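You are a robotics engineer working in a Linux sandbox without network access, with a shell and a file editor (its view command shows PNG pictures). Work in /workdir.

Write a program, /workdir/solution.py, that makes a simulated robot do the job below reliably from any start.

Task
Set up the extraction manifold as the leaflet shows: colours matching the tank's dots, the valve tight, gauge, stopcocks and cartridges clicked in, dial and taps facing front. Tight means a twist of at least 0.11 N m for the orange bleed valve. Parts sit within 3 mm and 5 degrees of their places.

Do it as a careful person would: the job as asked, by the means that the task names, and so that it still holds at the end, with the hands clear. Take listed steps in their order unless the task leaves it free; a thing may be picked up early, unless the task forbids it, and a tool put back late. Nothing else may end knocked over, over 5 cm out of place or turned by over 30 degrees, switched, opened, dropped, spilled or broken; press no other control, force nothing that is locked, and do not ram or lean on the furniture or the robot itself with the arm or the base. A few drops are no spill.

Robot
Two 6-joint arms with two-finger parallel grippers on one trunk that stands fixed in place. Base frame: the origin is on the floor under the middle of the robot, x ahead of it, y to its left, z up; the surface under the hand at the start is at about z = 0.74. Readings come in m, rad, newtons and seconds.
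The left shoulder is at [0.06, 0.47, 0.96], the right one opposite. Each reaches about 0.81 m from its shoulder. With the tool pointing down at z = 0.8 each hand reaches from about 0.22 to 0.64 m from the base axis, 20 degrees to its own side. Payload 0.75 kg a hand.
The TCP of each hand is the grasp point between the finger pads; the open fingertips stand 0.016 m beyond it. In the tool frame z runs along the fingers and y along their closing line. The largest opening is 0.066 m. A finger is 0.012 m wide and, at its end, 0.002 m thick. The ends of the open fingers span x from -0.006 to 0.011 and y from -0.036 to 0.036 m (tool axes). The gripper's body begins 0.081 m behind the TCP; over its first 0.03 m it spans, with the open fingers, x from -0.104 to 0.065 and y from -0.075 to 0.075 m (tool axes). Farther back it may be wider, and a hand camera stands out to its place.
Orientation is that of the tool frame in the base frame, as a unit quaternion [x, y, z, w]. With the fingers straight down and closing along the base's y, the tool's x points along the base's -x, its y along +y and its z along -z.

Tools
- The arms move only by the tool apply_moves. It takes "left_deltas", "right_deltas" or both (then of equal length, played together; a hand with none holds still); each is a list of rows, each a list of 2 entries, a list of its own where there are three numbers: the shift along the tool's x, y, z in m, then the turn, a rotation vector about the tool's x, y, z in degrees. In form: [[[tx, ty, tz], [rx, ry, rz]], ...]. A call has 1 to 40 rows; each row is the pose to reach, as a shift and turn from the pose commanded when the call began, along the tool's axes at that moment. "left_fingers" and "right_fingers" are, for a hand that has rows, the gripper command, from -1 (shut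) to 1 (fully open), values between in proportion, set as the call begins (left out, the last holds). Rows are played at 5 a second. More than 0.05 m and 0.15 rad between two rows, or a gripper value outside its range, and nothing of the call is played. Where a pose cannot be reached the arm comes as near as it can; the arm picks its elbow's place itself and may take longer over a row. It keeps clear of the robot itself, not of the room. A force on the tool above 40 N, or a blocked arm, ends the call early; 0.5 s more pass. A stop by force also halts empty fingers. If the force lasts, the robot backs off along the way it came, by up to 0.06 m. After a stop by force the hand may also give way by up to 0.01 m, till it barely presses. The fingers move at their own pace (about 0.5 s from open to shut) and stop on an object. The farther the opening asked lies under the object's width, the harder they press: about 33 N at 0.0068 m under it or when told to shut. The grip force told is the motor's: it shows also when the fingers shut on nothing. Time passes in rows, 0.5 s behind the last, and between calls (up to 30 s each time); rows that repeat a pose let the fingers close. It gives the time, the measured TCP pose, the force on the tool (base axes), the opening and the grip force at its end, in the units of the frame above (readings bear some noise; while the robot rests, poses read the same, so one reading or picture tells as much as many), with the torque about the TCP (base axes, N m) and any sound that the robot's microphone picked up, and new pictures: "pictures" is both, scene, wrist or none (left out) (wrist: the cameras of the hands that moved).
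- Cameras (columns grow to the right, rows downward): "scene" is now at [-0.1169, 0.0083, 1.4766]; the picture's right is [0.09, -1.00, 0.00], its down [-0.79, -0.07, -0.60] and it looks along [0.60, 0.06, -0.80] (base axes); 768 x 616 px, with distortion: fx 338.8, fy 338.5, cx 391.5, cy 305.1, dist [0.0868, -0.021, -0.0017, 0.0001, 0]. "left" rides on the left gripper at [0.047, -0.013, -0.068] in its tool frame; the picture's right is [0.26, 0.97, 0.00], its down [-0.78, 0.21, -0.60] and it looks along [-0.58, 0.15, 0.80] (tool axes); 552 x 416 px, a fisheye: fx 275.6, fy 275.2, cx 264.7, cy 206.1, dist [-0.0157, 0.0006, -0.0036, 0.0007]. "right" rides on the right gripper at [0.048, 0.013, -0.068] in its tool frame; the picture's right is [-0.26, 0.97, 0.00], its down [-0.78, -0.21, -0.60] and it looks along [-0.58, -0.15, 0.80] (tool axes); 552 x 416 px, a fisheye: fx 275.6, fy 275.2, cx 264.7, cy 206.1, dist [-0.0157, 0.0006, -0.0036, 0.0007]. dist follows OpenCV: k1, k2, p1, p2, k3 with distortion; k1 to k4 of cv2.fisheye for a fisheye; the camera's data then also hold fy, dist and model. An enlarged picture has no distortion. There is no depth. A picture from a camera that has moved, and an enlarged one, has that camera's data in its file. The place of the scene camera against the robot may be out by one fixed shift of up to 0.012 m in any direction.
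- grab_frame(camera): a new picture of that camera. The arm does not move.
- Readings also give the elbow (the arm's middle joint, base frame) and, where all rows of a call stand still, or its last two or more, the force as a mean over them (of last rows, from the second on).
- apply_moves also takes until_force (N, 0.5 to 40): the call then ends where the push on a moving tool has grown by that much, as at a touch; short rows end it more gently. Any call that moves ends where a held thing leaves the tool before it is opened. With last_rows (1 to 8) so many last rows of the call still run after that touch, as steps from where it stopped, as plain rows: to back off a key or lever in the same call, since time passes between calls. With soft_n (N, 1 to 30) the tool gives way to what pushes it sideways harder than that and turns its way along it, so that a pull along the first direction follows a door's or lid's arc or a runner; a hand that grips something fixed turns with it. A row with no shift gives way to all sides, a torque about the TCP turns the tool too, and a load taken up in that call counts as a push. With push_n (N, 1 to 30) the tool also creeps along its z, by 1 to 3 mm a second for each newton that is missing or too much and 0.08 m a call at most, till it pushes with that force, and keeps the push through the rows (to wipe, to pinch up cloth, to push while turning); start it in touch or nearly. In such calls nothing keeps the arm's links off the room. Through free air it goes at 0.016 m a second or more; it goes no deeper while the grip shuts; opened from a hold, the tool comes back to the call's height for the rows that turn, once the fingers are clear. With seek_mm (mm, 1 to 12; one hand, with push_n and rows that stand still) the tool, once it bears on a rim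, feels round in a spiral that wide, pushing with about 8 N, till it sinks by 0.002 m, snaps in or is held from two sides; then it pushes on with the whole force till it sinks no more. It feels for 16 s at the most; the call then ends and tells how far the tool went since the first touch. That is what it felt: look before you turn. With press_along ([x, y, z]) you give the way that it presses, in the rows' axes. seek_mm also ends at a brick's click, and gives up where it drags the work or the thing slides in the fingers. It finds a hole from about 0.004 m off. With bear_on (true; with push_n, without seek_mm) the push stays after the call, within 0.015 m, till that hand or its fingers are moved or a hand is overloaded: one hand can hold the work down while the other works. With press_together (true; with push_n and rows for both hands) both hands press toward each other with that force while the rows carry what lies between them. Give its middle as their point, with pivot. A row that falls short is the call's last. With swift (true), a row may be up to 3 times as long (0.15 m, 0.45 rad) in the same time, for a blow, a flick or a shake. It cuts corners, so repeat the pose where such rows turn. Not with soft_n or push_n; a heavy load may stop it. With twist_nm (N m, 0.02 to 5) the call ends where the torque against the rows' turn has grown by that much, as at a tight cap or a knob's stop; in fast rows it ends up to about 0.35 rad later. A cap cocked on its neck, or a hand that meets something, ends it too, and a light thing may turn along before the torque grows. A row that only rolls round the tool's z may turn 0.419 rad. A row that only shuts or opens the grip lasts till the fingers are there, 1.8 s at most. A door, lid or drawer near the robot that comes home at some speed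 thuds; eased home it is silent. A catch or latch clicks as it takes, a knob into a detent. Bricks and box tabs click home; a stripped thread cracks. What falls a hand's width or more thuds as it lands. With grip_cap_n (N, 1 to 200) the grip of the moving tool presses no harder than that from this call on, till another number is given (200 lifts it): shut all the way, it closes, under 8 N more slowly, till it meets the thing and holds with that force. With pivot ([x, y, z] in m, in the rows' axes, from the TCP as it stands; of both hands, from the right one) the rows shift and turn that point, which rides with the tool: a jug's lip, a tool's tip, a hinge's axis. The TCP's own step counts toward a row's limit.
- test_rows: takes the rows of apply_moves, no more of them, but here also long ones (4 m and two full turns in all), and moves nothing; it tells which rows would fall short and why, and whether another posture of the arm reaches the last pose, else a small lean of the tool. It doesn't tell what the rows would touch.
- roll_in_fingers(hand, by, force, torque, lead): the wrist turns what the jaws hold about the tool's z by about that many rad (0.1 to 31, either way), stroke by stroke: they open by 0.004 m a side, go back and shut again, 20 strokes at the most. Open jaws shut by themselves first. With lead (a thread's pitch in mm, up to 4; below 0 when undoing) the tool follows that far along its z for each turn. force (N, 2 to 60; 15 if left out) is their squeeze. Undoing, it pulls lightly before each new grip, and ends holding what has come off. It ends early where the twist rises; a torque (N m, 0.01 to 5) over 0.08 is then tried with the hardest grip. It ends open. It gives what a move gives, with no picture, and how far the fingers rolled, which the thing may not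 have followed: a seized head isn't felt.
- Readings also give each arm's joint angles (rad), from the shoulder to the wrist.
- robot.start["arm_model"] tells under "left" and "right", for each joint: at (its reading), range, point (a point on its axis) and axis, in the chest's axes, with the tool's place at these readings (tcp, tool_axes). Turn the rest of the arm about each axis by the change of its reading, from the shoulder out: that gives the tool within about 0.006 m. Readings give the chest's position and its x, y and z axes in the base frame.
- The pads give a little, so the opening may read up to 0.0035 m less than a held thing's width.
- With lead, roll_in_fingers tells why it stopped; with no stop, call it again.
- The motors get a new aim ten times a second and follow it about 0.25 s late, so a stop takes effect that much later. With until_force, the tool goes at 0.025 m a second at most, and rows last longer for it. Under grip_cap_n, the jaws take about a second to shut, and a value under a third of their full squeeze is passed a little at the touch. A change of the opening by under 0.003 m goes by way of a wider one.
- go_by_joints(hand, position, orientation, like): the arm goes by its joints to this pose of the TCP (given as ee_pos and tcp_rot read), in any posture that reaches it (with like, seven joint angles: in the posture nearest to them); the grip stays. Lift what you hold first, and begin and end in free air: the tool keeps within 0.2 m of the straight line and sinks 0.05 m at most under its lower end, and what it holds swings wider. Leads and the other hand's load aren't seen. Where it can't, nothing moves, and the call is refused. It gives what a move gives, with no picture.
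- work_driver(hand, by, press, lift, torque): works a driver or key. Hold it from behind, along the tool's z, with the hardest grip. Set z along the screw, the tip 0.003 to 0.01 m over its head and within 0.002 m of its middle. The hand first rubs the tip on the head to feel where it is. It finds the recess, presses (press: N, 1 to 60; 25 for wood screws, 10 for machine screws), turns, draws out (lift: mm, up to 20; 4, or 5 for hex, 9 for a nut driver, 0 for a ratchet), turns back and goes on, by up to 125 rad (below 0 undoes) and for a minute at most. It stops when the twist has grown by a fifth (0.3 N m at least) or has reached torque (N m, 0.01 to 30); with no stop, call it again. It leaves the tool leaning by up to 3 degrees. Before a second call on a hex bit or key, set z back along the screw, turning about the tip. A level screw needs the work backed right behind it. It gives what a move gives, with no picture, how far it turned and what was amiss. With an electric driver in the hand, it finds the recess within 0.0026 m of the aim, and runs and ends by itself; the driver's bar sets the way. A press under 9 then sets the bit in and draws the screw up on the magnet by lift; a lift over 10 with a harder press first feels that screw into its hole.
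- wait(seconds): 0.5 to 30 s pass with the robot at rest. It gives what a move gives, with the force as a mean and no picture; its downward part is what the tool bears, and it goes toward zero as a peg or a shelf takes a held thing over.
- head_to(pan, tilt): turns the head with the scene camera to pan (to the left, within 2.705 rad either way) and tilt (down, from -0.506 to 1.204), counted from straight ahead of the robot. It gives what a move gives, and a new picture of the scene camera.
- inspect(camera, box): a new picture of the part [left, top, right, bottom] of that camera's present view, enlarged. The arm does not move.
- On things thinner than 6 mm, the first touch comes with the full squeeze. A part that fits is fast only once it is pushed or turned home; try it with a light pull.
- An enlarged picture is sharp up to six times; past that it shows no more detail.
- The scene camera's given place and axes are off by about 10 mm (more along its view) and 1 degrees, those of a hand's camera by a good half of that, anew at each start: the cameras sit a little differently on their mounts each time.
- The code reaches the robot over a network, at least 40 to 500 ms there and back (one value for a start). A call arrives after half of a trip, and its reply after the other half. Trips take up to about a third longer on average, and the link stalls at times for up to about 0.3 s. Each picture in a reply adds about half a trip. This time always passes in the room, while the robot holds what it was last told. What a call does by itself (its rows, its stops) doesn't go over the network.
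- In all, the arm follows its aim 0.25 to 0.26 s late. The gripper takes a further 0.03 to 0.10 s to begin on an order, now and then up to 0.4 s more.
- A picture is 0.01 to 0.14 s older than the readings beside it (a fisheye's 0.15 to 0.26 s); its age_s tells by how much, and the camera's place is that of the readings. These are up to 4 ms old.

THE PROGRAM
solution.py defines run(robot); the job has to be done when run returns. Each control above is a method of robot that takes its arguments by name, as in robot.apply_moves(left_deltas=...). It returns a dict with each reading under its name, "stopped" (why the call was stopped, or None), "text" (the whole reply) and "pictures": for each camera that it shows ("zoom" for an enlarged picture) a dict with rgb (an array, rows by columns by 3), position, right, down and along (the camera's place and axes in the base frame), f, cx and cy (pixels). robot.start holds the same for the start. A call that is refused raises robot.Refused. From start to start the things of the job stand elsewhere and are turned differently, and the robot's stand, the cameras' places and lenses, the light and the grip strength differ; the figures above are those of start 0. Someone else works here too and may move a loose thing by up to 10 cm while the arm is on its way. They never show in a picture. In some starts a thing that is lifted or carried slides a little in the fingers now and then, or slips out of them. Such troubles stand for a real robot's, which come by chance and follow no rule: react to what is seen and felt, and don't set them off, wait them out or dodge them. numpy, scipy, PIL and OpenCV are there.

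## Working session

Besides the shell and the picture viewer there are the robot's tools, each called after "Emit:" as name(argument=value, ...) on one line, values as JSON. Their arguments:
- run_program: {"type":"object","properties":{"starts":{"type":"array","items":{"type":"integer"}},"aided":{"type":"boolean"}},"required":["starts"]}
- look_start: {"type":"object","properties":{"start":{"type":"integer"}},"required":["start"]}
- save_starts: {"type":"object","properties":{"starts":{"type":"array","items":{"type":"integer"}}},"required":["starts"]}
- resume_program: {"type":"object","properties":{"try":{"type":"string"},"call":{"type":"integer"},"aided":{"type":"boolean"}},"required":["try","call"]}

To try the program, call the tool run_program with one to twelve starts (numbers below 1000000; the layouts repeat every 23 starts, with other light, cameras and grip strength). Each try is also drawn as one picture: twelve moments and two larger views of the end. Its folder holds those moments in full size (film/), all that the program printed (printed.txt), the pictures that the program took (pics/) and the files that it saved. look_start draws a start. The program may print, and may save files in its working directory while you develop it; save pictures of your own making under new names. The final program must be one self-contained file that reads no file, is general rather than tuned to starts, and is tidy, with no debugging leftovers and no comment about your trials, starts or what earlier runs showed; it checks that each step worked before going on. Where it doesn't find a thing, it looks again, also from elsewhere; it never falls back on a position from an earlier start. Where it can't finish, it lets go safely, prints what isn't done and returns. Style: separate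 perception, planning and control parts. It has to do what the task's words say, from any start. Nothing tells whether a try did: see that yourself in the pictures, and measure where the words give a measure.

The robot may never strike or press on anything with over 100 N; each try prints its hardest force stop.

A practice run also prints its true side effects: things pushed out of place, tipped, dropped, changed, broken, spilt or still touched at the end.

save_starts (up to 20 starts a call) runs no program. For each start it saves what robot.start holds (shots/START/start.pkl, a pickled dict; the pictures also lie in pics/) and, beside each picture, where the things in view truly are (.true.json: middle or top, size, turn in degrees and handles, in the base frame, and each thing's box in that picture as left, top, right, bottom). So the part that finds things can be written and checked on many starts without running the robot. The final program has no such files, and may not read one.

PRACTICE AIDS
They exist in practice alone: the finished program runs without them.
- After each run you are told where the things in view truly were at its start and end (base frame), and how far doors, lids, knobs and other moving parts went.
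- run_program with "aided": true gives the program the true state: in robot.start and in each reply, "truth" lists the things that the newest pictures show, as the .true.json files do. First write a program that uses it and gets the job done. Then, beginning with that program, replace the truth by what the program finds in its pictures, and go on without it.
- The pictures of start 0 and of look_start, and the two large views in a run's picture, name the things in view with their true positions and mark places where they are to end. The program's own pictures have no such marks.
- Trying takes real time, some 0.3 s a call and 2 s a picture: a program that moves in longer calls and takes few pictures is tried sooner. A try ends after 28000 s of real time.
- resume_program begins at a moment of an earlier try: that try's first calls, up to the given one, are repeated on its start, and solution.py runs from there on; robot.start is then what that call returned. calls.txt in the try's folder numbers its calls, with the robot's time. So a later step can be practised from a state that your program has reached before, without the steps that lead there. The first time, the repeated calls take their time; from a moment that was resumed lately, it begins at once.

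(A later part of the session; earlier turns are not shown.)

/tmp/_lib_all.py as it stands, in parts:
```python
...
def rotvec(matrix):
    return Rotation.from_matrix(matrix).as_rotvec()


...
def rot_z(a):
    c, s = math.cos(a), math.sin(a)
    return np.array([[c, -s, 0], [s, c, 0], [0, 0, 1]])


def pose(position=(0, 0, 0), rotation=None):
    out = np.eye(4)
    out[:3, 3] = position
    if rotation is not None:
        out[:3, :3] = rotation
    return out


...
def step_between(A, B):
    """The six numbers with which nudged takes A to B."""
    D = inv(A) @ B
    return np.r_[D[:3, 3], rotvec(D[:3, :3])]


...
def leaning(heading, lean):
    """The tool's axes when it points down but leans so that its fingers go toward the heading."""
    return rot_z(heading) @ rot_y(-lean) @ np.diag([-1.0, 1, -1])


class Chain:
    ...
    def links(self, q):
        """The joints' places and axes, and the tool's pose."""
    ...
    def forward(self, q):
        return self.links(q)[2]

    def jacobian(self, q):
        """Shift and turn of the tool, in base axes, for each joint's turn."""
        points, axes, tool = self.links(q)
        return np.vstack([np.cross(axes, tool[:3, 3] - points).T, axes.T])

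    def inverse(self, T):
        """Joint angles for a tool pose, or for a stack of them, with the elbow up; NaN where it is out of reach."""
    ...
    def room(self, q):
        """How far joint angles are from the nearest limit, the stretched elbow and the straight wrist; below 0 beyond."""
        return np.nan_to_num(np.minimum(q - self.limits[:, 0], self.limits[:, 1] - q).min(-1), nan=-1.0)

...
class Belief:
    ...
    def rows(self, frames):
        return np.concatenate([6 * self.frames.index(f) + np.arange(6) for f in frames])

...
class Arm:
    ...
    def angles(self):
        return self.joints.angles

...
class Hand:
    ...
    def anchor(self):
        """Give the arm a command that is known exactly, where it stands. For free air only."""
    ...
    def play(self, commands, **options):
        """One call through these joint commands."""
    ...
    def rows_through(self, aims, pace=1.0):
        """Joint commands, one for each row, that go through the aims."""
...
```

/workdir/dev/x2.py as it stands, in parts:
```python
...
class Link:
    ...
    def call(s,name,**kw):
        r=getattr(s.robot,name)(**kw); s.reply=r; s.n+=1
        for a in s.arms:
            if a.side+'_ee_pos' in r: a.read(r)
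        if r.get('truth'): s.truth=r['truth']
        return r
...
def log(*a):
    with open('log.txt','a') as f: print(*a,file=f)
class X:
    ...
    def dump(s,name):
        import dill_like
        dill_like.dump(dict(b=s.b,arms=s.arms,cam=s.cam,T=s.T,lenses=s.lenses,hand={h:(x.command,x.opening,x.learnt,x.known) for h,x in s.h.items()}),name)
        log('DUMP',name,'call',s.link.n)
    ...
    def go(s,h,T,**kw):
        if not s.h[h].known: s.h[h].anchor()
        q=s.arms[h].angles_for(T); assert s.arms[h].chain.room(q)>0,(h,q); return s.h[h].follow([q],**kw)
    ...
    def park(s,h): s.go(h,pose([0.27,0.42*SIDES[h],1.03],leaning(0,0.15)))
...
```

```bash
cd /workdir; cat > solution.py <<'EOF'
import sys; sys.path.insert(0,'/workdir/dev')
from x2 import *
def run(robot):
    x=X(robot,'/workdir/dev/s0_cal.pkl'); D=[]; rng=np.random.default_rng(1)
    try:
        h='right'; a=x.arms[h]; H=x.h[h]
        x.go(h,pose([0.45,-0.20,0.98],leaning(0.3,0.2)))
        H.anchor(); c0=H.command.copy(); way=np.array([1,1,-1,1,1,1.])
        def do(tag,rows):
            r=H.play(rows); D.append((tag,rows[-1].copy(),a.angles.copy(),r['t'],np.array(r['right_ee_pos'])))
        for tag,s,n,rest in (('s0.2',.2,1,0),('s0.5',.5,1,0),('s1',1,1,0),('s2',2,1,0),('s6',6,1,0),('s6r3',6,1,3),('s6n12',6,12,0),('s20',20,1,0)):
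            c=c0-way*0.04; do('back',H.rows_through([c])); c=c0+way*0.0; do('take',H.rows_through([c]))
            for i in range(12):
                c2=c+way*s*1e-3; do(tag,list(np.linspace(c,c2,n+1)[1:])+[c2]*rest); c=c2
    finally: pickle.dump(D,open('fric.pkl','wb'))
EOF
cat > dev/fric5.py <<'EOF'
import pickle,sys,numpy as np
np.set_printoptions(suppress=True,linewidth=170,precision=1)
D=pickle.load(open(sys.argv[1],'rb'))
tags=[]
for d in D:
    if d[0] not in tags and d[0] not in('back','take'): tags.append(d[0])
for t in tags:
    i=[k for k,d in enumerate(D) if d[0]==t]; i=[i[0]-1]+i
    L=np.array([D[k][1]-D[k][2] for k in i])*1e3
    print(t,'dt %.2f'%(D[i[-1]][3]-D[i[-2]][3]),'mean',L[4:].mean(0),'sd',L[4:].std(0))
    if len(sys.argv)>2: print(L.T)
EOF
```

```text
(no output)
```

Emit:
resume_program(try="010_start0", call=23)

```text
start 0: the program ran to its end; ended at 171 s after 114 calls; force stops 0; side effects: none; picture: runs/012_start0/film.png
truly, at the start (base frame, m): white tube rack middle [0.387, 0.41, 0.794], turned -91.0 degrees; cream manifold lid middle [0.624, 0.205, 0.764], turned -85.0 degrees; red collection tube middle [0.551, -0.299, 0.787], turned -94.0 degrees; yellow collection tube middle [0.558, -0.192, 0.787], turned -94.0 degrees; green collection tube middle [0.547, -0.353, 0.787], turned -94.0 degrees; blue collection tube middle [0.554, -0.245, 0.787], turned -94.0 degrees; red stopcock middle [0.376, -0.234, 0.766], turned -94.0 degrees; red extraction cartridge middle [0.487, -0.349, 0.786], turned -94.0 degrees; yellow stopcock middle [0.369, -0.342, 0.766], turned -94.0 degrees; yellow extraction cartridge middle [0.491, -0.295, 0.786], turned -94.0 degrees; green stopcock middle [0.379,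 -0.18, 0.766], turned -94.0 degrees; green extraction cartridge middle [0.494, -0.242, 0.786], turned -94.0 degrees; blue stopcock middle [0.394, -0.292, 0.765], turned 147.0 degrees; blue extraction cartridge middle [0.515, -0.201, 0.759], turned -57.0 degrees; vacuum gauge middle [0.43, -0.319, 0.78], turned -94.0 degrees; orange bleed valve middle [0.437, -0.211, 0.765], turned -94.0 degrees
truly, at the end (base frame, m): white tube rack middle [0.387, 0.41, 0.794], turned -91.0 degrees; cream manifold lid middle [0.624, 0.205, 0.764], turned -85.0 degrees; red collection tube middle [0.551, -0.299, 0.787], turned -94.0 degrees; yellow collection tube middle [0.558, -0.192, 0.787], turned -94.0 degrees; green collection tube middle [0.547, -0.353, 0.787], turned -94.0 degrees; blue collection tube middle [0.554, -0.245, 0.787], turned -94.0 degrees; red stopcock middle [0.376, -0.234, 0.766], turned -94.0 degrees; red extraction cartridge middle [0.487, -0.349, 0.786], turned -94.0 degrees; yellow stopcock middle [0.369, -0.342, 0.766], turned -94.0 degrees; yellow extraction cartridge middle [0.491, -0.295, 0.786], turned -94.0 degrees; green stopcock middle [0.379, -0.18, 0.766], turned -94.0 degrees; green extraction cartridge middle [0.494, -0.242, 0.786], turned -94.0 degrees; blue stopcock middle [0.394, -0.292, 0.765], turned 147.0 degrees; blue extraction cartridge middle [0.515, -0.201, 0.759], turned -57.0 degrees; vacuum gauge middle [0.43, -0.319, 0.78], turned -94.0 degrees; orange bleed valve middle [0.437, -0.211, 0.765], turned -94.0 degrees
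```

```bash
cd /workdir; python dev/fric5.py runs/012_start0/fric.pkl v
```

```text
s0.2 dt 0.80 mean [ -0.6  -2.7 -13.1   5.5   2.4  -1. ] sd [0.2 1.1 3.4 0.7 1.6 0.4]
[[  1.6   1.5   1.6   1.4  -0.4  -1.   -0.8  -0.6  -0.8  -0.6  -0.8  -0.4  -0.4]
 [  1.3  -0.3  -0.4   0.4  -1.9  -1.5  -1.3  -2.1  -2.2  -2.4  -4.2  -4.2  -4.2]
 [-22.9 -21.  -20.1 -21.  -17.3 -17.4 -17.2 -13.7 -13.1 -12.4  -9.3  -9.   -8.9]
 [  3.8   1.4   1.6   2.8   4.2   6.3   6.4   4.9   5.1   5.3   5.6   5.7   6. ]
 [  8.8   7.9   7.3   9.2   5.3   4.1   3.9   2.4   2.1   1.8   0.8   0.6   0.7]
 [  2.7   3.1   3.4   2.8  -0.8  -1.8  -1.6  -0.9  -1.   -0.8  -0.9  -0.5  -0.5]]
s0.5 dt 0.90 mean [  1.2  -2.8 -10.7   2.2   0.1   1.2] sd [1.  2.2 4.6 2.2 5.2 1.2]
[[ -0.9  -1.5  -1.   -0.7  -0.3   0.2   0.7   0.5   0.9   1.5   2.1   2.5   3. ]
 [  2.   -0.2  -0.   -0.2  -0.1   0.4   0.4  -4.6  -4.6  -4.7  -4.4  -4.1  -3.7]
 [-22.2 -18.1 -17.5 -17.4 -16.9 -17.4 -17.3  -8.1  -7.5  -6.8  -6.8  -7.2  -7.9]
 [  3.6   3.2   3.7   4.3   4.8   5.2   5.7  -0.4   0.1   0.5   1.    1.5   2. ]
 [  9.9   6.6   6.4   6.9   6.9   7.4   7.7  -3.9  -4.1  -4.1  -3.9  -3.2  -2.4]
 [  0.2  -1.9  -1.4  -1.1  -0.6  -0.    0.5   0.5   1.    1.6   2.3   2.6   3.1]]
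s1 dt 0.80 mean [ 1.3 -5.6 -9.5  5.1  2.   4.4] sd [0.8 1.  0.9 1.5 1.7 1.3]
[[  8.8   3.9   2.2   1.3   1.8   0.6  -0.3   0.4   1.4   2.4   1.9   1.2   2.1]
 [  0.5  -2.4  -5.   -5.7  -6.4  -5.6  -5.4  -4.3  -7.2  -6.6  -5.8  -4.8  -4.1]
 [-21.8 -16.4 -15.1 -12.   -9.5 -10.1 -10.  -11.1  -8.3  -8.4  -8.5  -9.9 -10. ]
 [  2.5   3.5   5.    2.5   3.5   4.9   6.2   7.3   2.6   3.6   4.7   5.9   6.9]
 [  8.9   5.4   7.3   3.4   2.5   3.2   3.8   4.8  -0.5   0.    0.3   1.5   2.1]
 [  8.2   3.7   1.7   3.9   4.5   3.3   2.4   3.1   3.7   4.6   6.2   5.5   6.4]]
s2 dt 0.80 mean [  2.6  -0.5 -15.2   4.8   2.8   4.8] sd [0.6 1.8 2.1 2.8 2.7 3.4]
[[  5.7   2.4   4.8   2.4   2.6   2.1   3.3   2.1   2.8   3.6   2.5   3.2   1.5]
 [ -1.8  -0.1  -3.8  -3.1  -1.6  -1.1  -3.2  -2.5  -0.9   0.5   2.    2.1   0.7]
 [-21.3 -20.2 -10.5 -11.3 -14.3 -14.4 -11.3 -13.7 -13.8 -16.  -17.  -17.3 -18.5]
 [  6.6   7.    2.    4.3   7.4   9.8   4.    6.4   1.3   0.7   3.    4.3   6.5]
 [ 13.4  11.3  -0.5   1.2   4.2   5.8  -2.6   0.7   0.6   2.4   3.6   4.2   6.6]
 [  8.2   3.5   8.1   9.6   1.5   1.    6.1   6.6   7.2   6.7   7.6   8.4  -1.6]]
s6 dt 0.90 mean [  4.4  -1.7 -14.7   4.4   3.3   5.5] sd [1.4 2.1 3.1 2.4 2.9 2.9]
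[[  8.1   6.5   6.4   3.7   4.6   3.2   5.2   4.    4.2   1.2   5.1   6.5   5.3]
 [ -5.   -6.1  -6.7  -3.6  -3.6  -2.9  -2.9  -1.6   1.9  -1.8  -1.    1.4  -4.6]
 [-16.6 -13.6 -11.9 -14.1 -12.5 -13.  -12.1 -13.4 -18.4 -16.3 -16.9 -20.   -9.9]
 [  3.5   4.1  -1.1   5.3   5.    6.9   0.2   3.1   6.1   8.5   2.4   2.8   5. ]
 [ 11.    6.5   5.9   8.7   3.3  -0.    2.7   1.7   6.3   4.9   6.2   6.7  -2.2]
 [  9.1   9.4  10.1   7.5   3.8   3.8   8.8   6.3   7.1  -1.2   5.4   8.1   7.7]]
s6r3 dt 1.50 mean [  2.2  -3.2 -13.5   3.8   5.1   3.9] sd [1.3 1.7 2.1 2.7 2.2 3.1]
[[  2.7   2.4   3.7   3.7   2.5   2.1  -0.2   1.3   1.4   4.5   2.5   3.4   2.2]
 [ -3.2   0.1  -1.9  -3.9  -1.8  -1.   -7.2  -2.4  -4.   -2.8  -3.2  -4.1  -2.5]
 [-17.7 -17.  -12.2  -8.9 -13.1 -16.2  -8.6 -13.3 -13.8 -14.6 -14.5 -12.2 -15.4]
 [  8.4   3.9   3.   -1.    4.2   5.1  -0.6   5.8   8.4   0.6   4.5   5.1   1.2]
 [  3.6   6.1  -0.5   0.4   4.8   6.3  -0.1   5.6   6.3   8.5   5.1   3.5   5.7]
 [  0.9   3.5   6.7   5.3   4.3   6.9  -0.7   2.8   3.7  10.    0.4   2.5   5.4]]
s6n12 dt 3.10 mean [  1.   -4.7 -10.4   6.    1.    0.9] sd [1.3 2.2 2.9 0.7 3.5 1.6]
[[  4.8   1.9   1.9   4.    1.7   1.2   2.5   0.2   1.7   0.1   0.   -1.4   2.7]
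 [ -3.5  -2.8  -2.4  -5.7  -2.9  -4.7  -1.6  -2.   -5.8  -4.   -7.7  -5.3  -8.2]
 [-15.8 -14.6 -12.2  -8.8 -12.2 -10.9 -14.1 -13.2  -8.5 -11.9  -4.6 -11.1  -7.4]
 [  5.1   3.9   3.5   4.2   6.4   6.4   4.7   6.5   7.3   5.7   6.    5.4   5.5]
 [ 10.    2.2   4.1  -0.6   3.8   1.9   5.6   2.1  -3.1   2.2  -6.    3.5  -1.3]
 [  5.6   5.    4.6   6.5   0.6   1.8   3.    3.6   0.5  -1.6  -0.2  -0.3   0.8]]
s20 dt 0.80 mean [  0.2  -0.5 -18.6   6.7   7.5   2.3] sd [1.3 3.1 5.4 1.9 4.4 3.3]
[[ -1.8  -1.6  -2.3  -2.3   1.1   1.   -2.1   0.3  -1.8   0.8   2.   -0.2   1. ]
 [ -1.8   1.3  -2.3  -3.2  -2.    0.4  -2.3   1.2   0.7  -7.6   1.6  -0.2   4. ]
 [-20.8 -18.7 -18.2 -17.2 -17.8 -19.3 -14.6 -22.8 -21.5  -6.  -19.4 -19.2 -26.4]
 [  5.1  10.    8.5   7.    5.8   6.8   4.    4.8  10.    8.4   7.    4.9   8.5]
 [  6.7   7.2   8.2   6.7   8.9  10.5   4.5  12.2  11.9  -2.5   7.4   5.2   9.8]
 [  1.   -4.3   0.2  -5.1   4.8  -1.5   1.4  -0.6  -2.6   1.8   6.3   4.1   7. ]]
```

```bash
cd /workdir; cat > solution.py <<'EOF'
import sys; sys.path.insert(0,'/workdir/dev')
from x2 import *
def run(robot):
    x=X(robot,'/workdir/dev/s0_cal.pkl'); D=[]; rng=np.random.default_rng(1)
    try:
        h='right'; a=x.arms[h]; H=x.h[h]
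        x.go(h,pose([0.45,-0.20,0.98],leaning(0.3,0.2)))
        H.anchor(); c0=H.command.copy(); way=np.array([1,1,-1,1,1,1.])
        def gbj(c):
            T=a.chain.forward(c); H.command=c.copy()
            return x.link.call('go_by_joints', hand=h, position=T[:3, 3].tolist(), orientation=Rotation.from_matrix(T[:3, :3]).as_quat().tolist(), like=np.insert(c, 2, 0.0).tolist())
        def do(tag,rows,**kw):
            r=gbj(rows[-1]) if tag[0]=='g' else H.play(rows,**kw)
            D.append((tag,rows[-1].copy(),a.angles.copy(),r['t'],np.array(r['right_ee_pos'])))
        for tag,s,n,rest in (('g0.5',.5,1,0),('g2',2,1,0),('g6',6,1,0),('g20',20,1,0),('s0.03',.03,1,0),('s0.1',.1,1,0),('u2',2,1,0),('u6',6,1,0)):
            c=c0-way*0.04; gbj(c); c=c0+way*0.0; do('gtake',[c]); D[-1]=('take',)+D[-1][1:]
            for i in range(12):
                c2=c+way*s*1e-3; do(tag,list(np.linspace(c,c2,n+1)[1:])+[c2]*rest,**(dict(until_force=30) if tag[0]=='u' else {})); c=c2
    finally: pickle.dump(D,open('fric.pkl','wb'))
EOF
```

```text
(no output)
```

Emit:
resume_program(try="010_start0", call=23)

```text
start 0: the program ran to its end; ended at 137 s after 114 calls; force stops 0; side effects: none; picture: runs/013_start0/film.png
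truly, at the start (base frame, m): white tube rack middle [0.387, 0.41, 0.794], turned -91.0 degrees; cream manifold lid middle [0.624, 0.205, 0.764], turned -85.0 degrees; red collection tube middle [0.551, -0.299, 0.787], turned -94.0 degrees; yellow collection tube middle [0.558, -0.192, 0.787], turned -94.0 degrees; green collection tube middle [0.547, -0.353, 0.787], turned -94.0 degrees; blue collection tube middle [0.554, -0.245, 0.787], turned -94.0 degrees; red stopcock middle [0.376, -0.234, 0.766], turned -94.0 degrees; red extraction cartridge middle [0.487, -0.349, 0.786], turned -94.0 degrees; yellow stopcock middle [0.369, -0.342, 0.766], turned -94.0 degrees; yellow extraction cartridge middle [0.491, -0.295, 0.786], turned -94.0 degrees; green stopcock middle [0.379, -0.18, 0.766], turned -94.0 degrees; green extraction cartridge middle [0.494, -0.242, 0.786], turned -94.0 degrees; blue stopcock middle [0.394, -0.292, 0.765], turned 147.0 degrees; blue extraction cartridge middle [0.515, -0.201, 0.759], turned -57.0 degrees; vacuum gauge middle [0.43, -0.319, 0.78], turned -94.0 degrees; orange bleed valve middle [0.437, -0.211, 0.765], turned -94.0 degrees
truly, at the end (base frame, m): white tube rack middle [0.387, 0.41, 0.794], turned -91.0 degrees; cream manifold lid middle [0.624, 0.205, 0.764], turned -85.0 degrees; red collection tube middle [0.551, -0.299, 0.787], turned -94.0 degrees; yellow collection tube middle [0.558, -0.192, 0.787], turned -94.0 degrees; green collection tube middle [0.547, -0.353, 0.787], turned -94.0 degrees; blue collection tube middle [0.554, -0.245, 0.787], turned -94.0 degrees; red stopcock middle [0.376, -0.234, 0.766], turned -94.0 degrees; red extraction cartridge middle [0.487, -0.349, 0.786], turned -94.0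 degrees; yellow stopcock middle [0.369, -0.342, 0.766], turned -94.0 degrees; yellow extraction cartridge middle [0.491, -0.295, 0.786], turned -94.0 degrees; green stopcock middle [0.379, -0.18, 0.766], turned -94.0 degrees; green extraction cartridge middle [0.494, -0.242, 0.786], turned -94.0 degrees; blue stopcock middle [0.394, -0.292, 0.765], turned 147.0 degrees; blue extraction cartridge middle [0.515, -0.201, 0.759], turned -57.0 degrees; vacuum gauge middle [0.43, -0.319, 0.78], turned -94.0 degrees; orange bleed valve middle [0.437, -0.211, 0.765], turned -94.0 degrees
```

```bash
cd /workdir; python dev/fric5.py runs/013_start0/fric.pkl v
```

```text
g0.5 dt 0.90 mean [  0.9  -2.4 -13.    4.    3.5   3.4] sd [0.8 1.  0.9 1.7 2.1 0.9]
[[  3.8   2.4   1.5   1.9   1.5   1.7   2.2   0.6   0.9   1.3  -0.5   0.7   0.1]
 [ -5.   -4.5  -3.8  -3.7  -2.6  -2.6  -2.5  -3.1  -2.7  -2.4  -1.   -0.5  -3.8]
 [-14.7 -12.3 -13.4 -13.3 -14.2 -13.3 -12.8 -12.4 -12.7 -12.9 -13.7 -14.2 -11.1]
 [  1.4   3.2   2.2   2.7   2.2   2.7   3.2   4.1   4.6   5.1   6.9   5.6   1.4]
 [  3.7   2.9   4.5   4.9   3.2   2.9   2.8   3.4   3.8   4.3   5.6   6.9  -1.2]
 [  5.7   2.2   1.6   2.1   4.    4.3   4.8   3.1   3.4   3.8   1.7   3.3   2.2]]
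g2 dt 0.80 mean [  1.5  -3.2 -12.5   3.2   2.7   3.2] sd [0.9 2.1 2.1 2.4 2.5 1.8]
[[  1.7  -0.3   1.4   0.5   0.9  -0.2   0.6   2.3   1.8   2.6   2.6   2.    0.9]
 [ -3.1  -2.5  -2.3  -0.8  -4.6  -4.1  -2.   -1.    1.3  -6.1  -4.4  -4.   -3.8]
 [-12.5 -15.1 -13.2 -14.2 -11.1 -11.6 -13.4 -14.  -17.1 -10.2  -9.7 -11.8 -13.5]
 [  3.    5.5   4.8   7.3   2.8   5.2   7.4   0.1   2.4  -0.7   2.5   3.9   5.1]
 [  1.1   4.5   3.8   5.   -0.5   1.5   3.2   4.9   7.3  -0.5   1.    2.9   4.6]
 [ -0.4  -0.7   1.8   0.9   0.8   1.9   2.7   6.3   5.8   1.7   1.9   3.3   4.5]]
g6 dt 0.80 mean [  2.1  -3.3 -13.4   2.7   3.5   2.5] sd [1.4 2.1 3.5 3.1 4.3 2.4]
[[  3.3   2.7   0.4   4.5   2.3  -0.3   4.1   2.2   0.9   3.7   3.4   0.6   1.9]
 [ -3.4  -4.4  -1.5  -0.5  -4.4  -0.8   0.4  -2.6  -5.1  -1.2  -5.4  -5.1  -5.1]
 [-14.5 -10.9 -14.1 -17.9 -12.3 -18.7 -19.1 -14.4 -10.4 -15.3 -10.3 -10.1  -9.9]
 [  2.4   1.2   7.4  -0.4   1.5   8.7   0.9   2.8   6.7  -0.    0.4   4.7  -0.9]
 [  3.4  -0.8   3.3   7.7   1.2   9.3  10.7   5.9   0.8   5.7   0.6  -2.   -0.5]
 [  3.1   2.5   2.4   7.7   0.6  -0.5   5.3   4.3  -2.2   3.2   4.3   3.9   3.4]]
g20 dt 0.90 mean [  1.8  -2.7 -14.7   5.1   5.2   3.6] sd [1.1 1.9 2.8 2.6 3.  3.7]
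[[  4.5   2.3   3.    0.7   3.9   2.3  -0.3   2.3   1.3   1.5   1.5   1.    2.4]
 [ -3.6  -4.7  -5.4  -4.6  -4.7  -1.9  -1.9   0.6  -3.6  -0.8  -4.6  -1.9  -5.4]
 [-12.4 -11.   -8.  -10.7 -11.4 -14.9 -15.8 -18.8 -12.  -18.1 -12.4 -17.1 -11.7]
 [  0.4   3.6   2.8   6.4   0.5   1.3   6.9   3.    6.4   5.9   7.5   7.4   7.1]
 [  2.6  -0.4  -2.8   1.7   1.4   4.7   5.6   9.7   1.6   9.7   3.7   7.9   2.9]
 [  6.8  -1.    4.9  -1.7   8.7   3.2  -5.2   3.6   2.5   7.7   3.2   3.1   5.7]]
s0.03 dt 0.80 mean [ 2.7 -4.5 -9.7 -0.7  1.6  1.6] sd [0.1 0.9 1.3 0.1 0.3 0.1]
[[  3.9   3.3   2.9   2.2   2.9   2.9   2.7   2.8   2.8   2.8   2.7   2.5   2.5]
 [ -2.7  -4.2  -3.7  -3.1  -3.   -3.4  -3.5  -4.7  -5.1  -5.1  -5.2  -5.4  -5.4]
 [-14.5 -11.4 -11.4 -12.2 -12.  -11.4 -10.9  -9.5  -8.8  -8.8  -8.6  -8.4  -8.4]
 [  0.7  -0.1  -0.1   1.   -0.8  -0.8  -0.8  -0.7  -0.7  -0.7  -0.6  -0.5  -0.5]
 [  3.5   0.4  -0.1   1.6   2.2   2.    1.7   1.6   1.4   1.4   1.4   1.3   1.4]
 [  2.3   2.    1.6   0.6   1.7   1.7   1.6   1.7   1.7   1.7   1.6   1.4   1.4]]
s0.1 dt 0.90 mean [-2.5 -4.8 -8.8  6.5 -0.7 -3.2] sd [0.2 0.9 1.2 0.5 1.1 0.3]
[[  1.6  -0.3  -0.4  -0.3  -2.5  -2.7  -2.4  -2.9  -2.8  -2.5  -2.6  -2.3  -2.2]
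 [ -3.5  -4.1  -4.3  -4.2  -3.6  -3.9  -3.4  -4.7  -5.5  -5.7  -5.7  -5.1  -5.4]
 [-11.9  -9.9  -9.6  -9.7 -10.5 -10.1 -10.7  -8.6  -8.   -7.7  -7.6  -8.4  -7.5]
 [  5.7   6.2   6.3   6.4   6.9   7.1   5.3   6.3   6.4   6.5   6.6   6.7   6.8]
 [  1.6   0.3   0.2   0.3   0.4   0.3   1.4  -1.7  -1.4  -1.4  -1.4  -1.2  -1.7]
 [  0.7  -1.2  -1.3  -1.2  -3.4  -3.7  -2.9  -3.5  -3.4  -3.1  -3.2  -2.9  -2.8]]
u2 dt 0.90 mean [  1.7  -5.7 -10.4   2.6   2.7   2.8] sd [1.  3.5 4.7 2.4 4.2 1.9]
[[  2.    3.6   3.3  -0.    0.5   3.    2.3   3.1   1.3   0.9   0.3   2.6   1.4]
 [ -2.6  -3.3  -2.8  -1.6   0.7  -2.6  -4.9  -3.2  -9.1  -6.9  -5.4  -9.9 -10.4]
 [-15.5 -13.  -11.  -12.5 -16.  -14.7 -12.7 -14.3  -8.3 -10.7 -12.   -2.7  -2.5]
 [  5.7   2.2   3.4   6.3   6.8   1.9   5.    1.3   2.6   2.5   4.8  -1.2   0.2]
 [  3.9   2.6   0.5   2.5   6.2   2.4   1.9   4.6   4.6   6.    7.5  -4.8  -4.2]
 [  0.9   2.1   4.3   0.7   1.5   5.5   4.7   0.9   1.4   1.3   0.8   5.2   4.2]]
u6 dt 0.80 mean [ 3.  -4.8 -9.4  2.   0.6  4. ] sd [1.7 2.  3.3 2.6 3.7 2.1]
[[  0.2   4.8   2.    2.6   5.2   1.8   1.1   0.2   5.2   3.5   2.1   3.6   4. ]
 [ -2.6  -3.3  -0.1  -4.   -3.2  -5.5  -1.   -4.8  -2.7  -5.9  -5.8  -7.1  -7.2]
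 [-14.8 -11.5 -16.1 -13.2 -14.4  -9.2 -12.3 -10.1 -13.9  -5.8  -4.8  -6.5  -7.6]
 [  8.9  -5.6   1.8   4.3  -1.7   1.5   4.6   6.9   0.8   2.3   3.9  -0.9   0.8]
 [  4.4  -0.    6.6   2.2   5.8   1.5   3.3   1.9   5.   -2.8  -6.6  -0.7  -1.8]
 [ -1.7   6.2   3.    6.8   4.1   3.7   5.7  -0.5   3.4   4.5   4.3   8.    3.1]]
```

```bash
cd /workdir; cat > dev/fric6.py <<'EOF'
import sys; sys.path.insert(0,'/workdir/dev')
from x2 import *
d=pickle.load(open('/workdir/dev/s0_cal.pkl','rb')); ch=d['arms']['right'].chain
np.set_printoptions(precision=2)
R=[]
for f in ('012','013'):
    D=pickle.load(open(f'runs/{f}_start0/fric.pkl','rb'))
    for t in ('s2','s6','s6r3','s6n12','s20','g2','g6','g20','u6'):
        E=[]
        for tag,c,q,tt,p in D:
            if tag==t:
                A,B=ch.forward(c),ch.forward(q); Z=rot_z(-math.atan2(*(A[:2,3]-ch.shoulder[:2])[::-1]))
                E.append(np.r_[Z@(p-A[:3,3]),Z@rotvec(B[:3,:3]@A[:3,:3].T)]*1e3)
        if E:
            E=np.array(E)[1:]; print(t,'mean',E.mean(0),'sd',E.std(0)); R.append(E-E.mean(0))
R=np.vstack(R); print(np.corrcoef(R.T)); print(R.std(0))
EOF
python dev/fric6.py
```

```text
s2 mean [-2.98 -2.24 -5.11 -5.71 13.24  3.48] sd [0.43 0.38 0.33 2.25 2.29 2.67]
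s6 mean [-2.67 -2.9  -5.64 -4.98 12.85  2.32] sd [0.62 0.4  0.53 2.34 2.06 1.75]
s6r3 mean [-2.28 -1.81 -5.6  -4.03 12.12  2.4 ] sd [0.35 0.73 0.51 2.72 1.95 2.25]
s6n12 mean [-2.22 -1.72 -5.5  -5.97 13.92  1.31] sd [0.24 0.64 0.37 0.88 2.62 1.7 ]
s20 mean [-3.06 -1.15 -6.05 -6.46 11.73  2.29] sd [0.64 0.76 0.5  1.74 2.21 2.67]
g2 mean [-2.4  -1.4  -5.45 -4.43 12.69  2.18] sd [0.19 0.28 0.49 2.36 2.4  1.88]
g6 mean [-2.56 -1.58 -5.74 -3.4  12.87  1.37] sd [0.2  0.36 0.27 3.04 2.71 1.91]
g20 mean [-2.56 -1.77 -5.75 -4.82 12.59  1.82] sd [0.19 0.34 0.31 1.95 2.29 2.65]
u6 mean [-2.17 -1.8  -5.36 -2.93 13.42  1.71] sd [0.32 0.43 0.58 2.37 2.34 2.3 ]
[[ 1.    0.07 -0.24  0.05  0.03 -0.1 ]
 [ 0.07  1.   -0.09  0.25  0.12 -0.06]
 [-0.24 -0.09  1.   -0.06 -0.21  0.23]
 [ 0.05  0.25 -0.06  1.    0.13 -0.05]
 [ 0.03  0.12 -0.21  0.13  1.   -0.11]
 [-0.1  -0.06  0.23 -0.05 -0.11  1.  ]]
[0.39 0.51 0.44 2.26 2.33 2.23]
```

```bash
cd /workdir
cat > solution.py <<'EOF'
import sys; sys.path.insert(0,'/workdir/dev')
from x2 import *
def run(robot):
    x=X(robot); D=[]; rng=np.random.default_rng(int(robot.start['left_ee_pos'][0]*1e4))
    try:
        for h in SIDES: x.park(h)
        for h in SIDES: x.h[h].anchor()
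        for i in range(45):
            R={}; info={}
            for h in SIDES:
                a=x.arms[h]; H=x.h[h]
                while i%3==0:
                    az=-SIDES[h]*rng.uniform(0,0.7); r=rng.uniform(0.25,0.68)
                    p=a.chain.shoulder+[r*math.cos(az),r*math.sin(az),0]; p[2]=rng.uniform(0.94,1.0)
                    T=pose(p,leaning(az+rng.normal()*0.4,rng.uniform(0,0.7))@rot_z(rng.normal()*0.4)); q=a.chain.inverse(T)
                    if a.chain.room(q)>0.15 and abs(p[1])>0.12 and p[0]<0.56: H.base=q; break
                way=rng.choice([-1,1],6); c=H.base+[0,-0.025,-0.005,0,0,0]
                R[h]=H.rows_through([c-way*[.03,.04,.04,.04,.04,.04],c+way*[.01,.04,.02,.01,.01,.01]]); info[h]=way
            n=max(map(len,R.values())); kw={}
            for h in SIDES:
                H=x.h[h]; rows=R[h]+R[h][-1:]*(n-len(R[h])); o=H.chain.forward(H.command)
                kw[h+'_deltas']=[[s[:3].tolist(),(s[3:]/DEG).tolist()] for s in (step_between(o,H.chain.forward(q)) for q in rows)]; H.command=rows[-1]
            r=x.link.call('apply_moves',**kw)
            for h in SIDES: D.append((h,x.h[h].command.copy(),x.arms[h].angles.copy(),info[h],r['stopped'],r[h+'_ft_force'],r[h+'_wrist_torque']))
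    finally: pickle.dump(D,open('fric.pkl','wb'))
EOF
```

```text
(no output)
```

Emit:
run_program(starts=[0,2,5])

```text
start 0: the program ran to its end; ended at 97 s after 51 calls; force stops 0; side effects: none; picture: runs/014_start0/film.png
truly, at the start (base frame, m): white tube rack middle [0.387, 0.41, 0.794], turned -91.0 degrees; cream manifold lid middle [0.624, 0.205, 0.764], turned -85.0 degrees; red collection tube middle [0.551, -0.299, 0.787], turned -94.0 degrees; yellow collection tube middle [0.558, -0.192, 0.787], turned -94.0 degrees; green collection tube middle [0.547, -0.353, 0.787], turned -94.0 degrees; blue collection tube middle [0.554, -0.245, 0.787], turned -94.0 degrees; red stopcock middle [0.376, -0.234, 0.766], turned -94.0 degrees; red extraction cartridge middle [0.487, -0.349, 0.786], turned -94.0 degrees; yellow stopcock middle [0.369, -0.342, 0.766], turned -94.0 degrees; yellow extraction cartridge middle [0.491, -0.295, 0.786], turned -94.0 degrees; green stopcock middle [0.379, -0.18, 0.766], turned -94.0 degrees; green extraction cartridge middle [0.494, -0.242, 0.786], turned -94.0 degrees; blue stopcock middle [0.394, -0.292, 0.765], turned 147.0 degrees; blue extraction cartridge middle [0.515, -0.201, 0.759], turned -57.0 degrees; vacuum gauge middle [0.43, -0.319, 0.78], turned -94.0 degrees; orange bleed valve middle [0.437, -0.211, 0.765], turned -94.0 degrees
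truly, at the end (base frame, m): white tube rack middle [0.387, 0.41, 0.794], turned -91.0 degrees; cream manifold lid middle [0.624, 0.205, 0.764], turned -85.0 degrees; red collection tube middle [0.551, -0.299, 0.787], turned -94.0 degrees; yellow collection tube middle [0.558, -0.192, 0.787], turned -94.0 degrees; green collection tube middle [0.547, -0.353, 0.787], turned -94.0 degrees; blue collection tube middle [0.554, -0.245, 0.787], turned -94.0 degrees; red stopcock middle [0.376, -0.234, 0.766], turned -94.0 degrees; red extraction cartridge middle [0.487, -0.349, 0.786], turned -94.0 degrees; yellow stopcock middle [0.369, -0.342, 0.766], turned -94.0 degrees; yellow extraction cartridge middle [0.491, -0.295, 0.786], turned -94.0 degrees; green stopcock middle [0.379, -0.18, 0.766], turned -94.0 degrees; green extraction cartridge middle [0.494, -0.242, 0.786], turned -94.0 degrees; blue stopcock middle [0.394, -0.292, 0.765], turned 147.0 degrees; blue extraction cartridge middle [0.515, -0.201, 0.759], turned -57.0 degrees; vacuum gauge middle [0.43, -0.319, 0.78], turned -94.0 degrees; orange bleed valve middle [0.437, -0.211, 0.765], turned -94.0 degrees

start 2: the program ran to its end; ended at 91 s after 51 calls; force stops 0; side effects: none; picture: runs/014_start2/film.png
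truly, at the start (base frame, m): white tube rack middle [0.373, 0.383, 0.794], turned -55.0 degrees; cream manifold lid middle [0.599, 0.511, 0.772], turned 180.0 degrees; red collection tube middle [0.583, -0.247, 0.787], turned -90.0 degrees; yellow collection tube middle [0.583, -0.139, 0.787], turned -90.0 degrees; green collection tube middle [0.583, -0.301, 0.787], turned -90.0 degrees; blue collection tube middle [0.583, -0.193, 0.787], turned -90.0 degrees; red stopcock middle [0.404, -0.193, 0.766], turned -90.0 degrees; red extraction cartridge middle [0.533, -0.32, 0.786], turned -137.0 degrees; yellow stopcock middle [0.404, -0.301, 0.766], turned -90.0 degrees; yellow extraction cartridge middle [0.523, -0.247, 0.786], turned -90.0 degrees; green stopcock middle [0.404, -0.139, 0.766], turned -90.0 degrees; green extraction cartridge middle [0.523, -0.193, 0.786], turned -90.0 degrees; blue stopcock middle [0.404, -0.247, 0.766], turned -90.0 degrees; blue extraction cartridge middle [0.523, -0.139, 0.786], turned -90.0 degrees; vacuum gauge middle [0.501, -0.441, 0.757], turned 126.0 degrees; orange bleed valve middle [0.461, -0.19, 0.76], turned -152.0 degrees
truly, at the end (base frame, m): white tube rack middle [0.373, 0.383, 0.794], turned -55.0 degrees; cream manifold lid middle [0.599, 0.511, 0.772], turned 180.0 degrees; red collection tube middle [0.583, -0.247, 0.787], turned -90.0 degrees; yellow collection tube middle [0.583, -0.139, 0.787], turned -90.0 degrees; green collection tube middle [0.583, -0.301, 0.787], turned -90.0 degrees; blue collection tube middle [0.583, -0.193, 0.787], turned -90.0 degrees; red stopcock middle [0.404, -0.193, 0.766], turned -90.0 degrees; red extraction cartridge middle [0.533, -0.32, 0.786], turned -137.0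 degrees; yellow stopcock middle [0.404, -0.301, 0.766], turned -90.0 degrees; yellow extraction cartridge middle [0.523, -0.247, 0.786], turned -90.0 degrees; green stopcock middle [0.404, -0.139, 0.766], turned -90.0 degrees; green extraction cartridge middle [0.523, -0.193, 0.786], turned -90.0 degrees; blue stopcock middle [0.404, -0.247, 0.766], turned -90.0 degrees; blue extraction cartridge middle [0.523, -0.139, 0.786], turned -90.0 degrees; vacuum gauge middle [0.501, -0.441, 0.757], turned 126.0 degrees; orange bleed valve middle [0.461, -0.19, 0.76], turned -152.0 degrees

start 5: the program ran to its end; ended at 89 s after 51 calls; force stops 0; side effects: none; picture: runs/014_start5/film.png
truly, at the start (base frame, m): white tube rack middle [0.437, 0.3, 0.794], turned 60.0 degrees; cream manifold lid middle [0.609, 0.359, 0.772], turned 88.0 degrees; red collection tube middle [0.65, -0.41, 0.787], turned -91.0 degrees; yellow collection tube middle [0.652, -0.302, 0.787], turned -91.0 degrees; green collection tube middle [0.649, -0.464, 0.787], turned -91.0 degrees; blue collection tube middle [0.651, -0.356, 0.787], turned -91.0 degrees; red stopcock middle [0.472, -0.354, 0.766], turned -91.0 degrees; red extraction cartridge middle [0.589, -0.463, 0.786], turned -91.0 degrees; yellow stopcock middle [0.457, -0.47, 0.765], turned -32.0 degrees; yellow extraction cartridge middle [0.59, -0.409, 0.786], turned -91.0 degrees; green stopcock middle [0.473, -0.3, 0.766], turned -91.0 degrees; green extraction cartridge middle [0.591, -0.355, 0.786], turned -91.0 degrees; blue stopcock middle [0.473, -0.438, 0.761], turned 179.0 degrees; blue extraction cartridge middle [0.592, -0.301, 0.786], turned -91.0 degrees; vacuum gauge middle [0.538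, -0.451, 0.78], turned -127.0 degrees; orange bleed valve middle [0.532, -0.328, 0.765], turned -91.0 degrees
truly, at the end (base frame, m): white tube rack middle [0.437, 0.3, 0.794], turned 60.0 degrees; cream manifold lid middle [0.609, 0.359, 0.772], turned 88.0 degrees; red collection tube middle [0.65, -0.41, 0.787], turned -91.0 degrees; yellow collection tube middle [0.652, -0.302, 0.787], turned -91.0 degrees; green collection tube middle [0.649, -0.464, 0.787], turned -91.0 degrees; blue collection tube middle [0.651, -0.356, 0.787], turned -91.0 degrees; red stopcock middle [0.472, -0.354, 0.766], turned -91.0 degrees; red extraction cartridge middle [0.589, -0.463, 0.786], turned -91.0 degrees; yellow stopcock middle [0.457, -0.47, 0.765], turned -32.0 degrees; yellow extraction cartridge middle [0.59, -0.409, 0.786], turned -91.0 degrees; green stopcock middle [0.473, -0.3, 0.766], turned -91.0 degrees; green extraction cartridge middle [0.591, -0.355, 0.786], turned -91.0 degrees; blue stopcock middle [0.473, -0.438, 0.761], turned 179.0 degrees; blue extraction cartridge middle [0.592, -0.301, 0.786], turned -91.0 degrees; vacuum gauge middle [0.538, -0.451, 0.78], turned -127.0 degrees; orange bleed valve middle [0.532, -0.328, 0.765], turned -91.0 degrees
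```

```bash
cd /workdir; cat > dev/fric7.py <<'EOF'
import sys; sys.path.insert(0,'/workdir/dev')
from x2 import *
d=pickle.load(open('/workdir/dev/s0_cal.pkl','rb'))
np.set_printoptions(precision=1)
def loads(ch,q):
    P,A,T=ch.links(q); g=np.array([0,0,-9.81])
    M=[(0.8,0.5*(P[1]+P[2]),1),(0.75,P[2]+0.6*(P[3]-P[2]),3),(1.15,T[:3,3]-0.12*T[:3,2],5)]
    return np.array([sum(m*np.cross(c-P[j],g)@A[j] for m,c,last in M if j<=last) for j in range(6)])
for s in (0,2,5):
  D=pickle.load(open(f'runs/014_start{s}/fric.pkl','rb'))
  for h in SIDES:
    ch=d['arms'][h].chain; E=[e for e in D if e[0]==h]
    L=np.array([e[1]-e[2] for e in E])*1e3; W=np.array([e[3] for e in E]); G=np.array([loads(ch,e[2]) for e in E]); res=np.zeros_like(L); out=[]
    for j in range(6):
        X=np.column_stack([np.ones(len(E)),W[:,j]]+([G[:,j],W[:,j]*abs(G[:,j])] if j in(1,2,4) else []))
        b=np.linalg.lstsq(X,L[:,j],rcond=None)[0]; res[:,j]=L[:,j]-X@b; out.append(b)
    C=np.array([np.r_[rot_z(-e[2][0]*ch.sign)@(ch.jacobian(e[2])@r)[:3],(ch.jacobian(e[2])@r)[3:]] for e,r in zip(E,res)])
    print(s,h,*out,'\n    res',res.std(0),'cart',C.std(0),'G',G.mean(0),G.std(0), 'drift',C[:15].mean(0)[:3],C[-15:].mean(0)[:3])
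EOF
python dev/fric7.py
```

```text
0 left [1.5 3. ] [-1.5  4.2 -2.9  1.9] [  15.5 -100.5   -3.7   23.4] [-0.4  2.1] [-5.7  4.8  9.5 -1.8] [2.9 2.5] 
    res [4.6 3.8 6.2 7.  6.2 8.4] cart [1.1 1.5 1.4 4.2 3.2 2.6] G [ 0.   6.   4.7 -0.   0.2 -0. ] [0.  2.3 0.1 0.2 0.1 0. ] drift [0.2 0.4 0.9] [ 0.1  0.6 -0.6]
0 right [0.2 2.6] [-2.2  8.8 -2.2  1.4] [ 4.1 44.2 -2.4 -7.6] [-0.3  3.6] [-2.6  6.7  7.8 -7.3] [1.2 5.1] 
    res [4.9 3.6 5.4 6.7 4.8 9. ] cart [1.1 1.3 1.4 3.  3.  2.6] G [ 0.   5.8  4.7 -0.   0.2  0. ] [0.  2.2 0.2 0.2 0.1 0. ] drift [-0.2  0.1 -0.1] [ 0.6 -0.   0.5]
2 left [-1.1  3.2] [-1.6  6.1 -2.4  1.7] [-27.5  -0.3   4.    1.6] [1.  3.5] [ 1.6  2.7 -6.   3.7] [-1.3  1.8] 
    res [3.1 2.7 3.1 4.  3.8 5.6] cart [0.7 0.9 0.9 2.4 2.7 3. ] G [ 0.   4.9  4.7 -0.   0.2  0. ] [0.  1.7 0.1 0.2 0.1 0. ] drift [ 0.1 -0.3  0.2] [-0.1  0.2 -0.2]
2 right [0.2 3.3] [-0.2  6.5 -2.9  1.8] [-17.5   5.3   2.3   0.4] [-0.7  3.9] [ 0.7  2.2 -3.3  6.7] [0.1 4.4] 
    res [2.7 2.8 4.2 4.3 3.9 5.1] cart [1.  0.8 1.1 2.5 2.9 2.4] G [0.  5.9 4.8 0.1 0.3 0. ] [0.  2.3 0.2 0.1 0.1 0. ] drift [ 0.5 -0.2 -0.5] [0.4 0.1 0.5]
5 left [-0.8  3.3] [-2.4  9.  -2.6  1.5] [14.8 -6.8 -4.5  3.1] [0.  2.6] [ 0.4  5.  -5.3 -3.1] [-0.6  2.4] 
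    res [2.  2.  2.8 3.9 2.9 5.3] cart [0.6 0.5 0.7 2.5 2.4 2.5] G [ 0.   6.   4.7 -0.   0.3  0. ] [0.  1.4 0.2 0.1 0.2 0. ] drift [ 0.  -0.2 -0. ] [-0.1 -0.1  0.2]
5 right [-1.7  3.4] [-0.5  8.7 -2.8  1.4] [-15.3   9.1   1.6  -0.3] [2.1 2.2] [ 1.7  1.6 -3.4  6.7] [-2.4  4.9] 
    res [2.4 2.1 2.8 4.7 3.1 5.8] cart [0.6 0.6 0.6 2.3 2.2 2.8] G [0.  6.2 4.8 0.  0.3 0. ] [0.  2.2 0.2 0.1 0.1 0. ] drift [-0.3  0.2 -0.1] [ 0.3 -0.2  0.2]
```

```bash
cd /workdir; cat >> dev/fric7.py <<'EOF'
    if s==0 or s==5:
        print('    by phase',[C[k::3].std(0)[:3] for k in range(3)])
        if h=='right': print((L[:,0]*W[:,0]).round(0)); print(L[:,0].round(0))
EOF
python dev/fric7.py | grep -v "^[025] \|res"
```

```text
    by phase [array([1. , 1.2, 1.6]), array([1.2, 1.3, 1.5]), array([1.1, 1.8, 1.1])]
    by phase [array([1.2, 0.9, 1.4]), array([1. , 1.6, 1.3]), array([1.2, 1.3, 1.5])]
[ -0. -13.   6.   1.  -4.  11.   7.   5.  -6.   3.   1.   6.   1.   9.   7.   1. -11.  -3.   3.   3.   5.   3.   2.  -1.  -0.   3.   1.   5.   5.   5.   5.   2.   3.
   7.  -2.   5.  -2.   9.   2.   3.  11.   1.   5.   4.  11.]
[ -0. -13.  -6.   1.   4.  11.  -7.   5.  -6.   3.  -1.   6.  -1.   9.   7.   1.  11.   3.  -3.   3.  -5.   3.  -2.  -1.   0.  -3.   1.   5.   5.  -5.   5.  -2.   3.
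   7.  -2.  -5.   2.  -9.  -2.  -3.  11.  -1.  -5.  -4. -11.]
    by phase [array([0.6, 0.5, 0.6]), array([0.5, 0.6, 0.7]), array([0.5, 0.3, 0.6])]
    by phase [array([0.6, 0.5, 0.6]), array([0.6, 0.6, 0.7]), array([0.7, 0.6, 0.5])]
[ 5.  5.  6.  3.  3.  3.  3.  1. -0.  2.  2.  3.  3.  2.  3.  4.  0.  5.  3.  2.  5.  3.  3.  3.  4. -1.  0.  5. -1.  4.  1.  3.  4.  4. -0. 10.  2.  7.  4. 11. 10.  7.
 -5.  3.  3.]
[  5.  -5.  -6.   3.   3.   3.  -3.   1.  -0.   2.   2.  -3.   3.  -2.   3.   4.   0.   5.   3.   2.  -5.  -3.   3.  -3.  -4.  -1.   0.  -5.  -1.  -4.   1.   3.  -4.
   4.  -0. -10.  -2.  -7.  -4. -11. -10.  -7.  -5.  -3.   3.]
```

```bash
cd /workdir; cat > solution.py <<'EOF'
import sys; sys.path.insert(0,'/workdir/dev')
from x2 import *
def run(robot):
    x=X(robot,'/workdir/dev/s0_cal.pkl'); D=[]; rng=np.random.default_rng(1)
    try:
        h='right'; a=x.arms[h]; H=x.h[h]
        x.go(h,pose([0.47,-0.12,0.95],leaning(0.3,0.2)))
        H.anchor(); c0=H.command.copy(); way=np.array([1,1,-1,1,1,1.])
        def gbj(c):
            T=a.chain.forward(c); H.command=c.copy()
            return x.link.call('go_by_joints', hand=h, position=T[:3, 3].tolist(), orientation=Rotation.from_matrix(T[:3, :3]).as_quat().tolist(), like=np.insert(c, 2, 0.0).tolist())
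        w=c0-way*np.array([.022,.075,.04,.03,.03,.03])
        for tag in 'ABCDEFG':
            gbj(c0); t0=x.link.reply['t']; P=[]
            for i in range(12):
                if tag=='A': r=H.play([w,c0])
                if tag=='B': r=H.play([w]+list(np.linspace(w,c0,5)))
                if tag=='C': r=H.play([w]+list(np.linspace(w,c0,5))+[c0]*3)
                if tag=='D': gbj(w); r=gbj(c0)
                if tag=='E': H.play([w]); r=H.play([c0])
                if tag=='F': H.play([w]); r=gbj(c0)
                if tag=='G': r=H.play([w,w]+[c0+(w-c0)*k for k in (.4,.2,.1,.05,.02,0)])
                B=a.chain.forward(a.angles); A=a.chain.forward(c0); Z=rot_z(-math.atan2(*(A[:2,3]-a.chain.shoulder[:2])[::-1]))
                P.append(np.r_[Z@(r['right_ee_pos']-A[:3,3]),Z@rotvec(B[:3,:3]@A[:3,:3].T)]*1e3)
            P=np.array(P); log(tag,'dt %.1f'%((r['t']-t0)/12),P.mean(0).round(1),P.std(0).round(2),'diff',(np.diff(P,axis=0).std(0)/1.41).round(2)[:3], P[:,1].round(1))
    finally: pass
EOF
```

```text
(no output)
```

Emit:
resume_program(try="010_start0", call=23)

```text
start 0: the program ran to its end; ended at 204 s after 129 calls; force stops 0; side effects: none; picture: runs/015_start0/film.png
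truly, at the start (base frame, m): white tube rack middle [0.387, 0.41, 0.794], turned -91.0 degrees; cream manifold lid middle [0.624, 0.205, 0.764], turned -85.0 degrees; red collection tube middle [0.551, -0.299, 0.787], turned -94.0 degrees; yellow collection tube middle [0.558, -0.192, 0.787], turned -94.0 degrees; green collection tube middle [0.547, -0.353, 0.787], turned -94.0 degrees; blue collection tube middle [0.554, -0.245, 0.787], turned -94.0 degrees; red stopcock middle [0.376, -0.234, 0.766], turned -94.0 degrees; red extraction cartridge middle [0.487, -0.349, 0.786], turned -94.0 degrees; yellow stopcock middle [0.369, -0.342, 0.766], turned -94.0 degrees; yellow extraction cartridge middle [0.491, -0.295, 0.786], turned -94.0 degrees; green stopcock middle [0.379, -0.18, 0.766], turned -94.0 degrees; green extraction cartridge middle [0.494, -0.242, 0.786], turned -94.0 degrees; blue stopcock middle [0.394, -0.292, 0.765], turned 147.0 degrees; blue extraction cartridge middle [0.515, -0.201, 0.759], turned -57.0 degrees; vacuum gauge middle [0.43, -0.319, 0.78], turned -94.0 degrees; orange bleed valve middle [0.437, -0.211, 0.765], turned -94.0 degrees
truly, at the end (base frame, m): white tube rack middle [0.387, 0.41, 0.794], turned -91.0 degrees; cream manifold lid middle [0.624, 0.205, 0.764], turned -85.0 degrees; red collection tube middle [0.551, -0.299, 0.787], turned -94.0 degrees; yellow collection tube middle [0.558, -0.192, 0.787], turned -94.0 degrees; green collection tube middle [0.547, -0.353, 0.787], turned -94.0 degrees; blue collection tube middle [0.554, -0.245, 0.787], turned -94.0 degrees; red stopcock middle [0.376, -0.234, 0.766], turned -94.0 degrees; red extraction cartridge middle [0.487, -0.349, 0.786], turned -94.0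 degrees; yellow stopcock middle [0.369, -0.342, 0.766], turned -94.0 degrees; yellow extraction cartridge middle [0.491, -0.295, 0.786], turned -94.0 degrees; green stopcock middle [0.379, -0.18, 0.766], turned -94.0 degrees; green extraction cartridge middle [0.494, -0.242, 0.786], turned -94.0 degrees; blue stopcock middle [0.394, -0.292, 0.765], turned 147.0 degrees; blue extraction cartridge middle [0.515, -0.201, 0.759], turned -57.0 degrees; vacuum gauge middle [0.43, -0.319, 0.78], turned -94.0 degrees; orange bleed valve middle [0.437, -0.211, 0.765], turned -94.0 degrees
```

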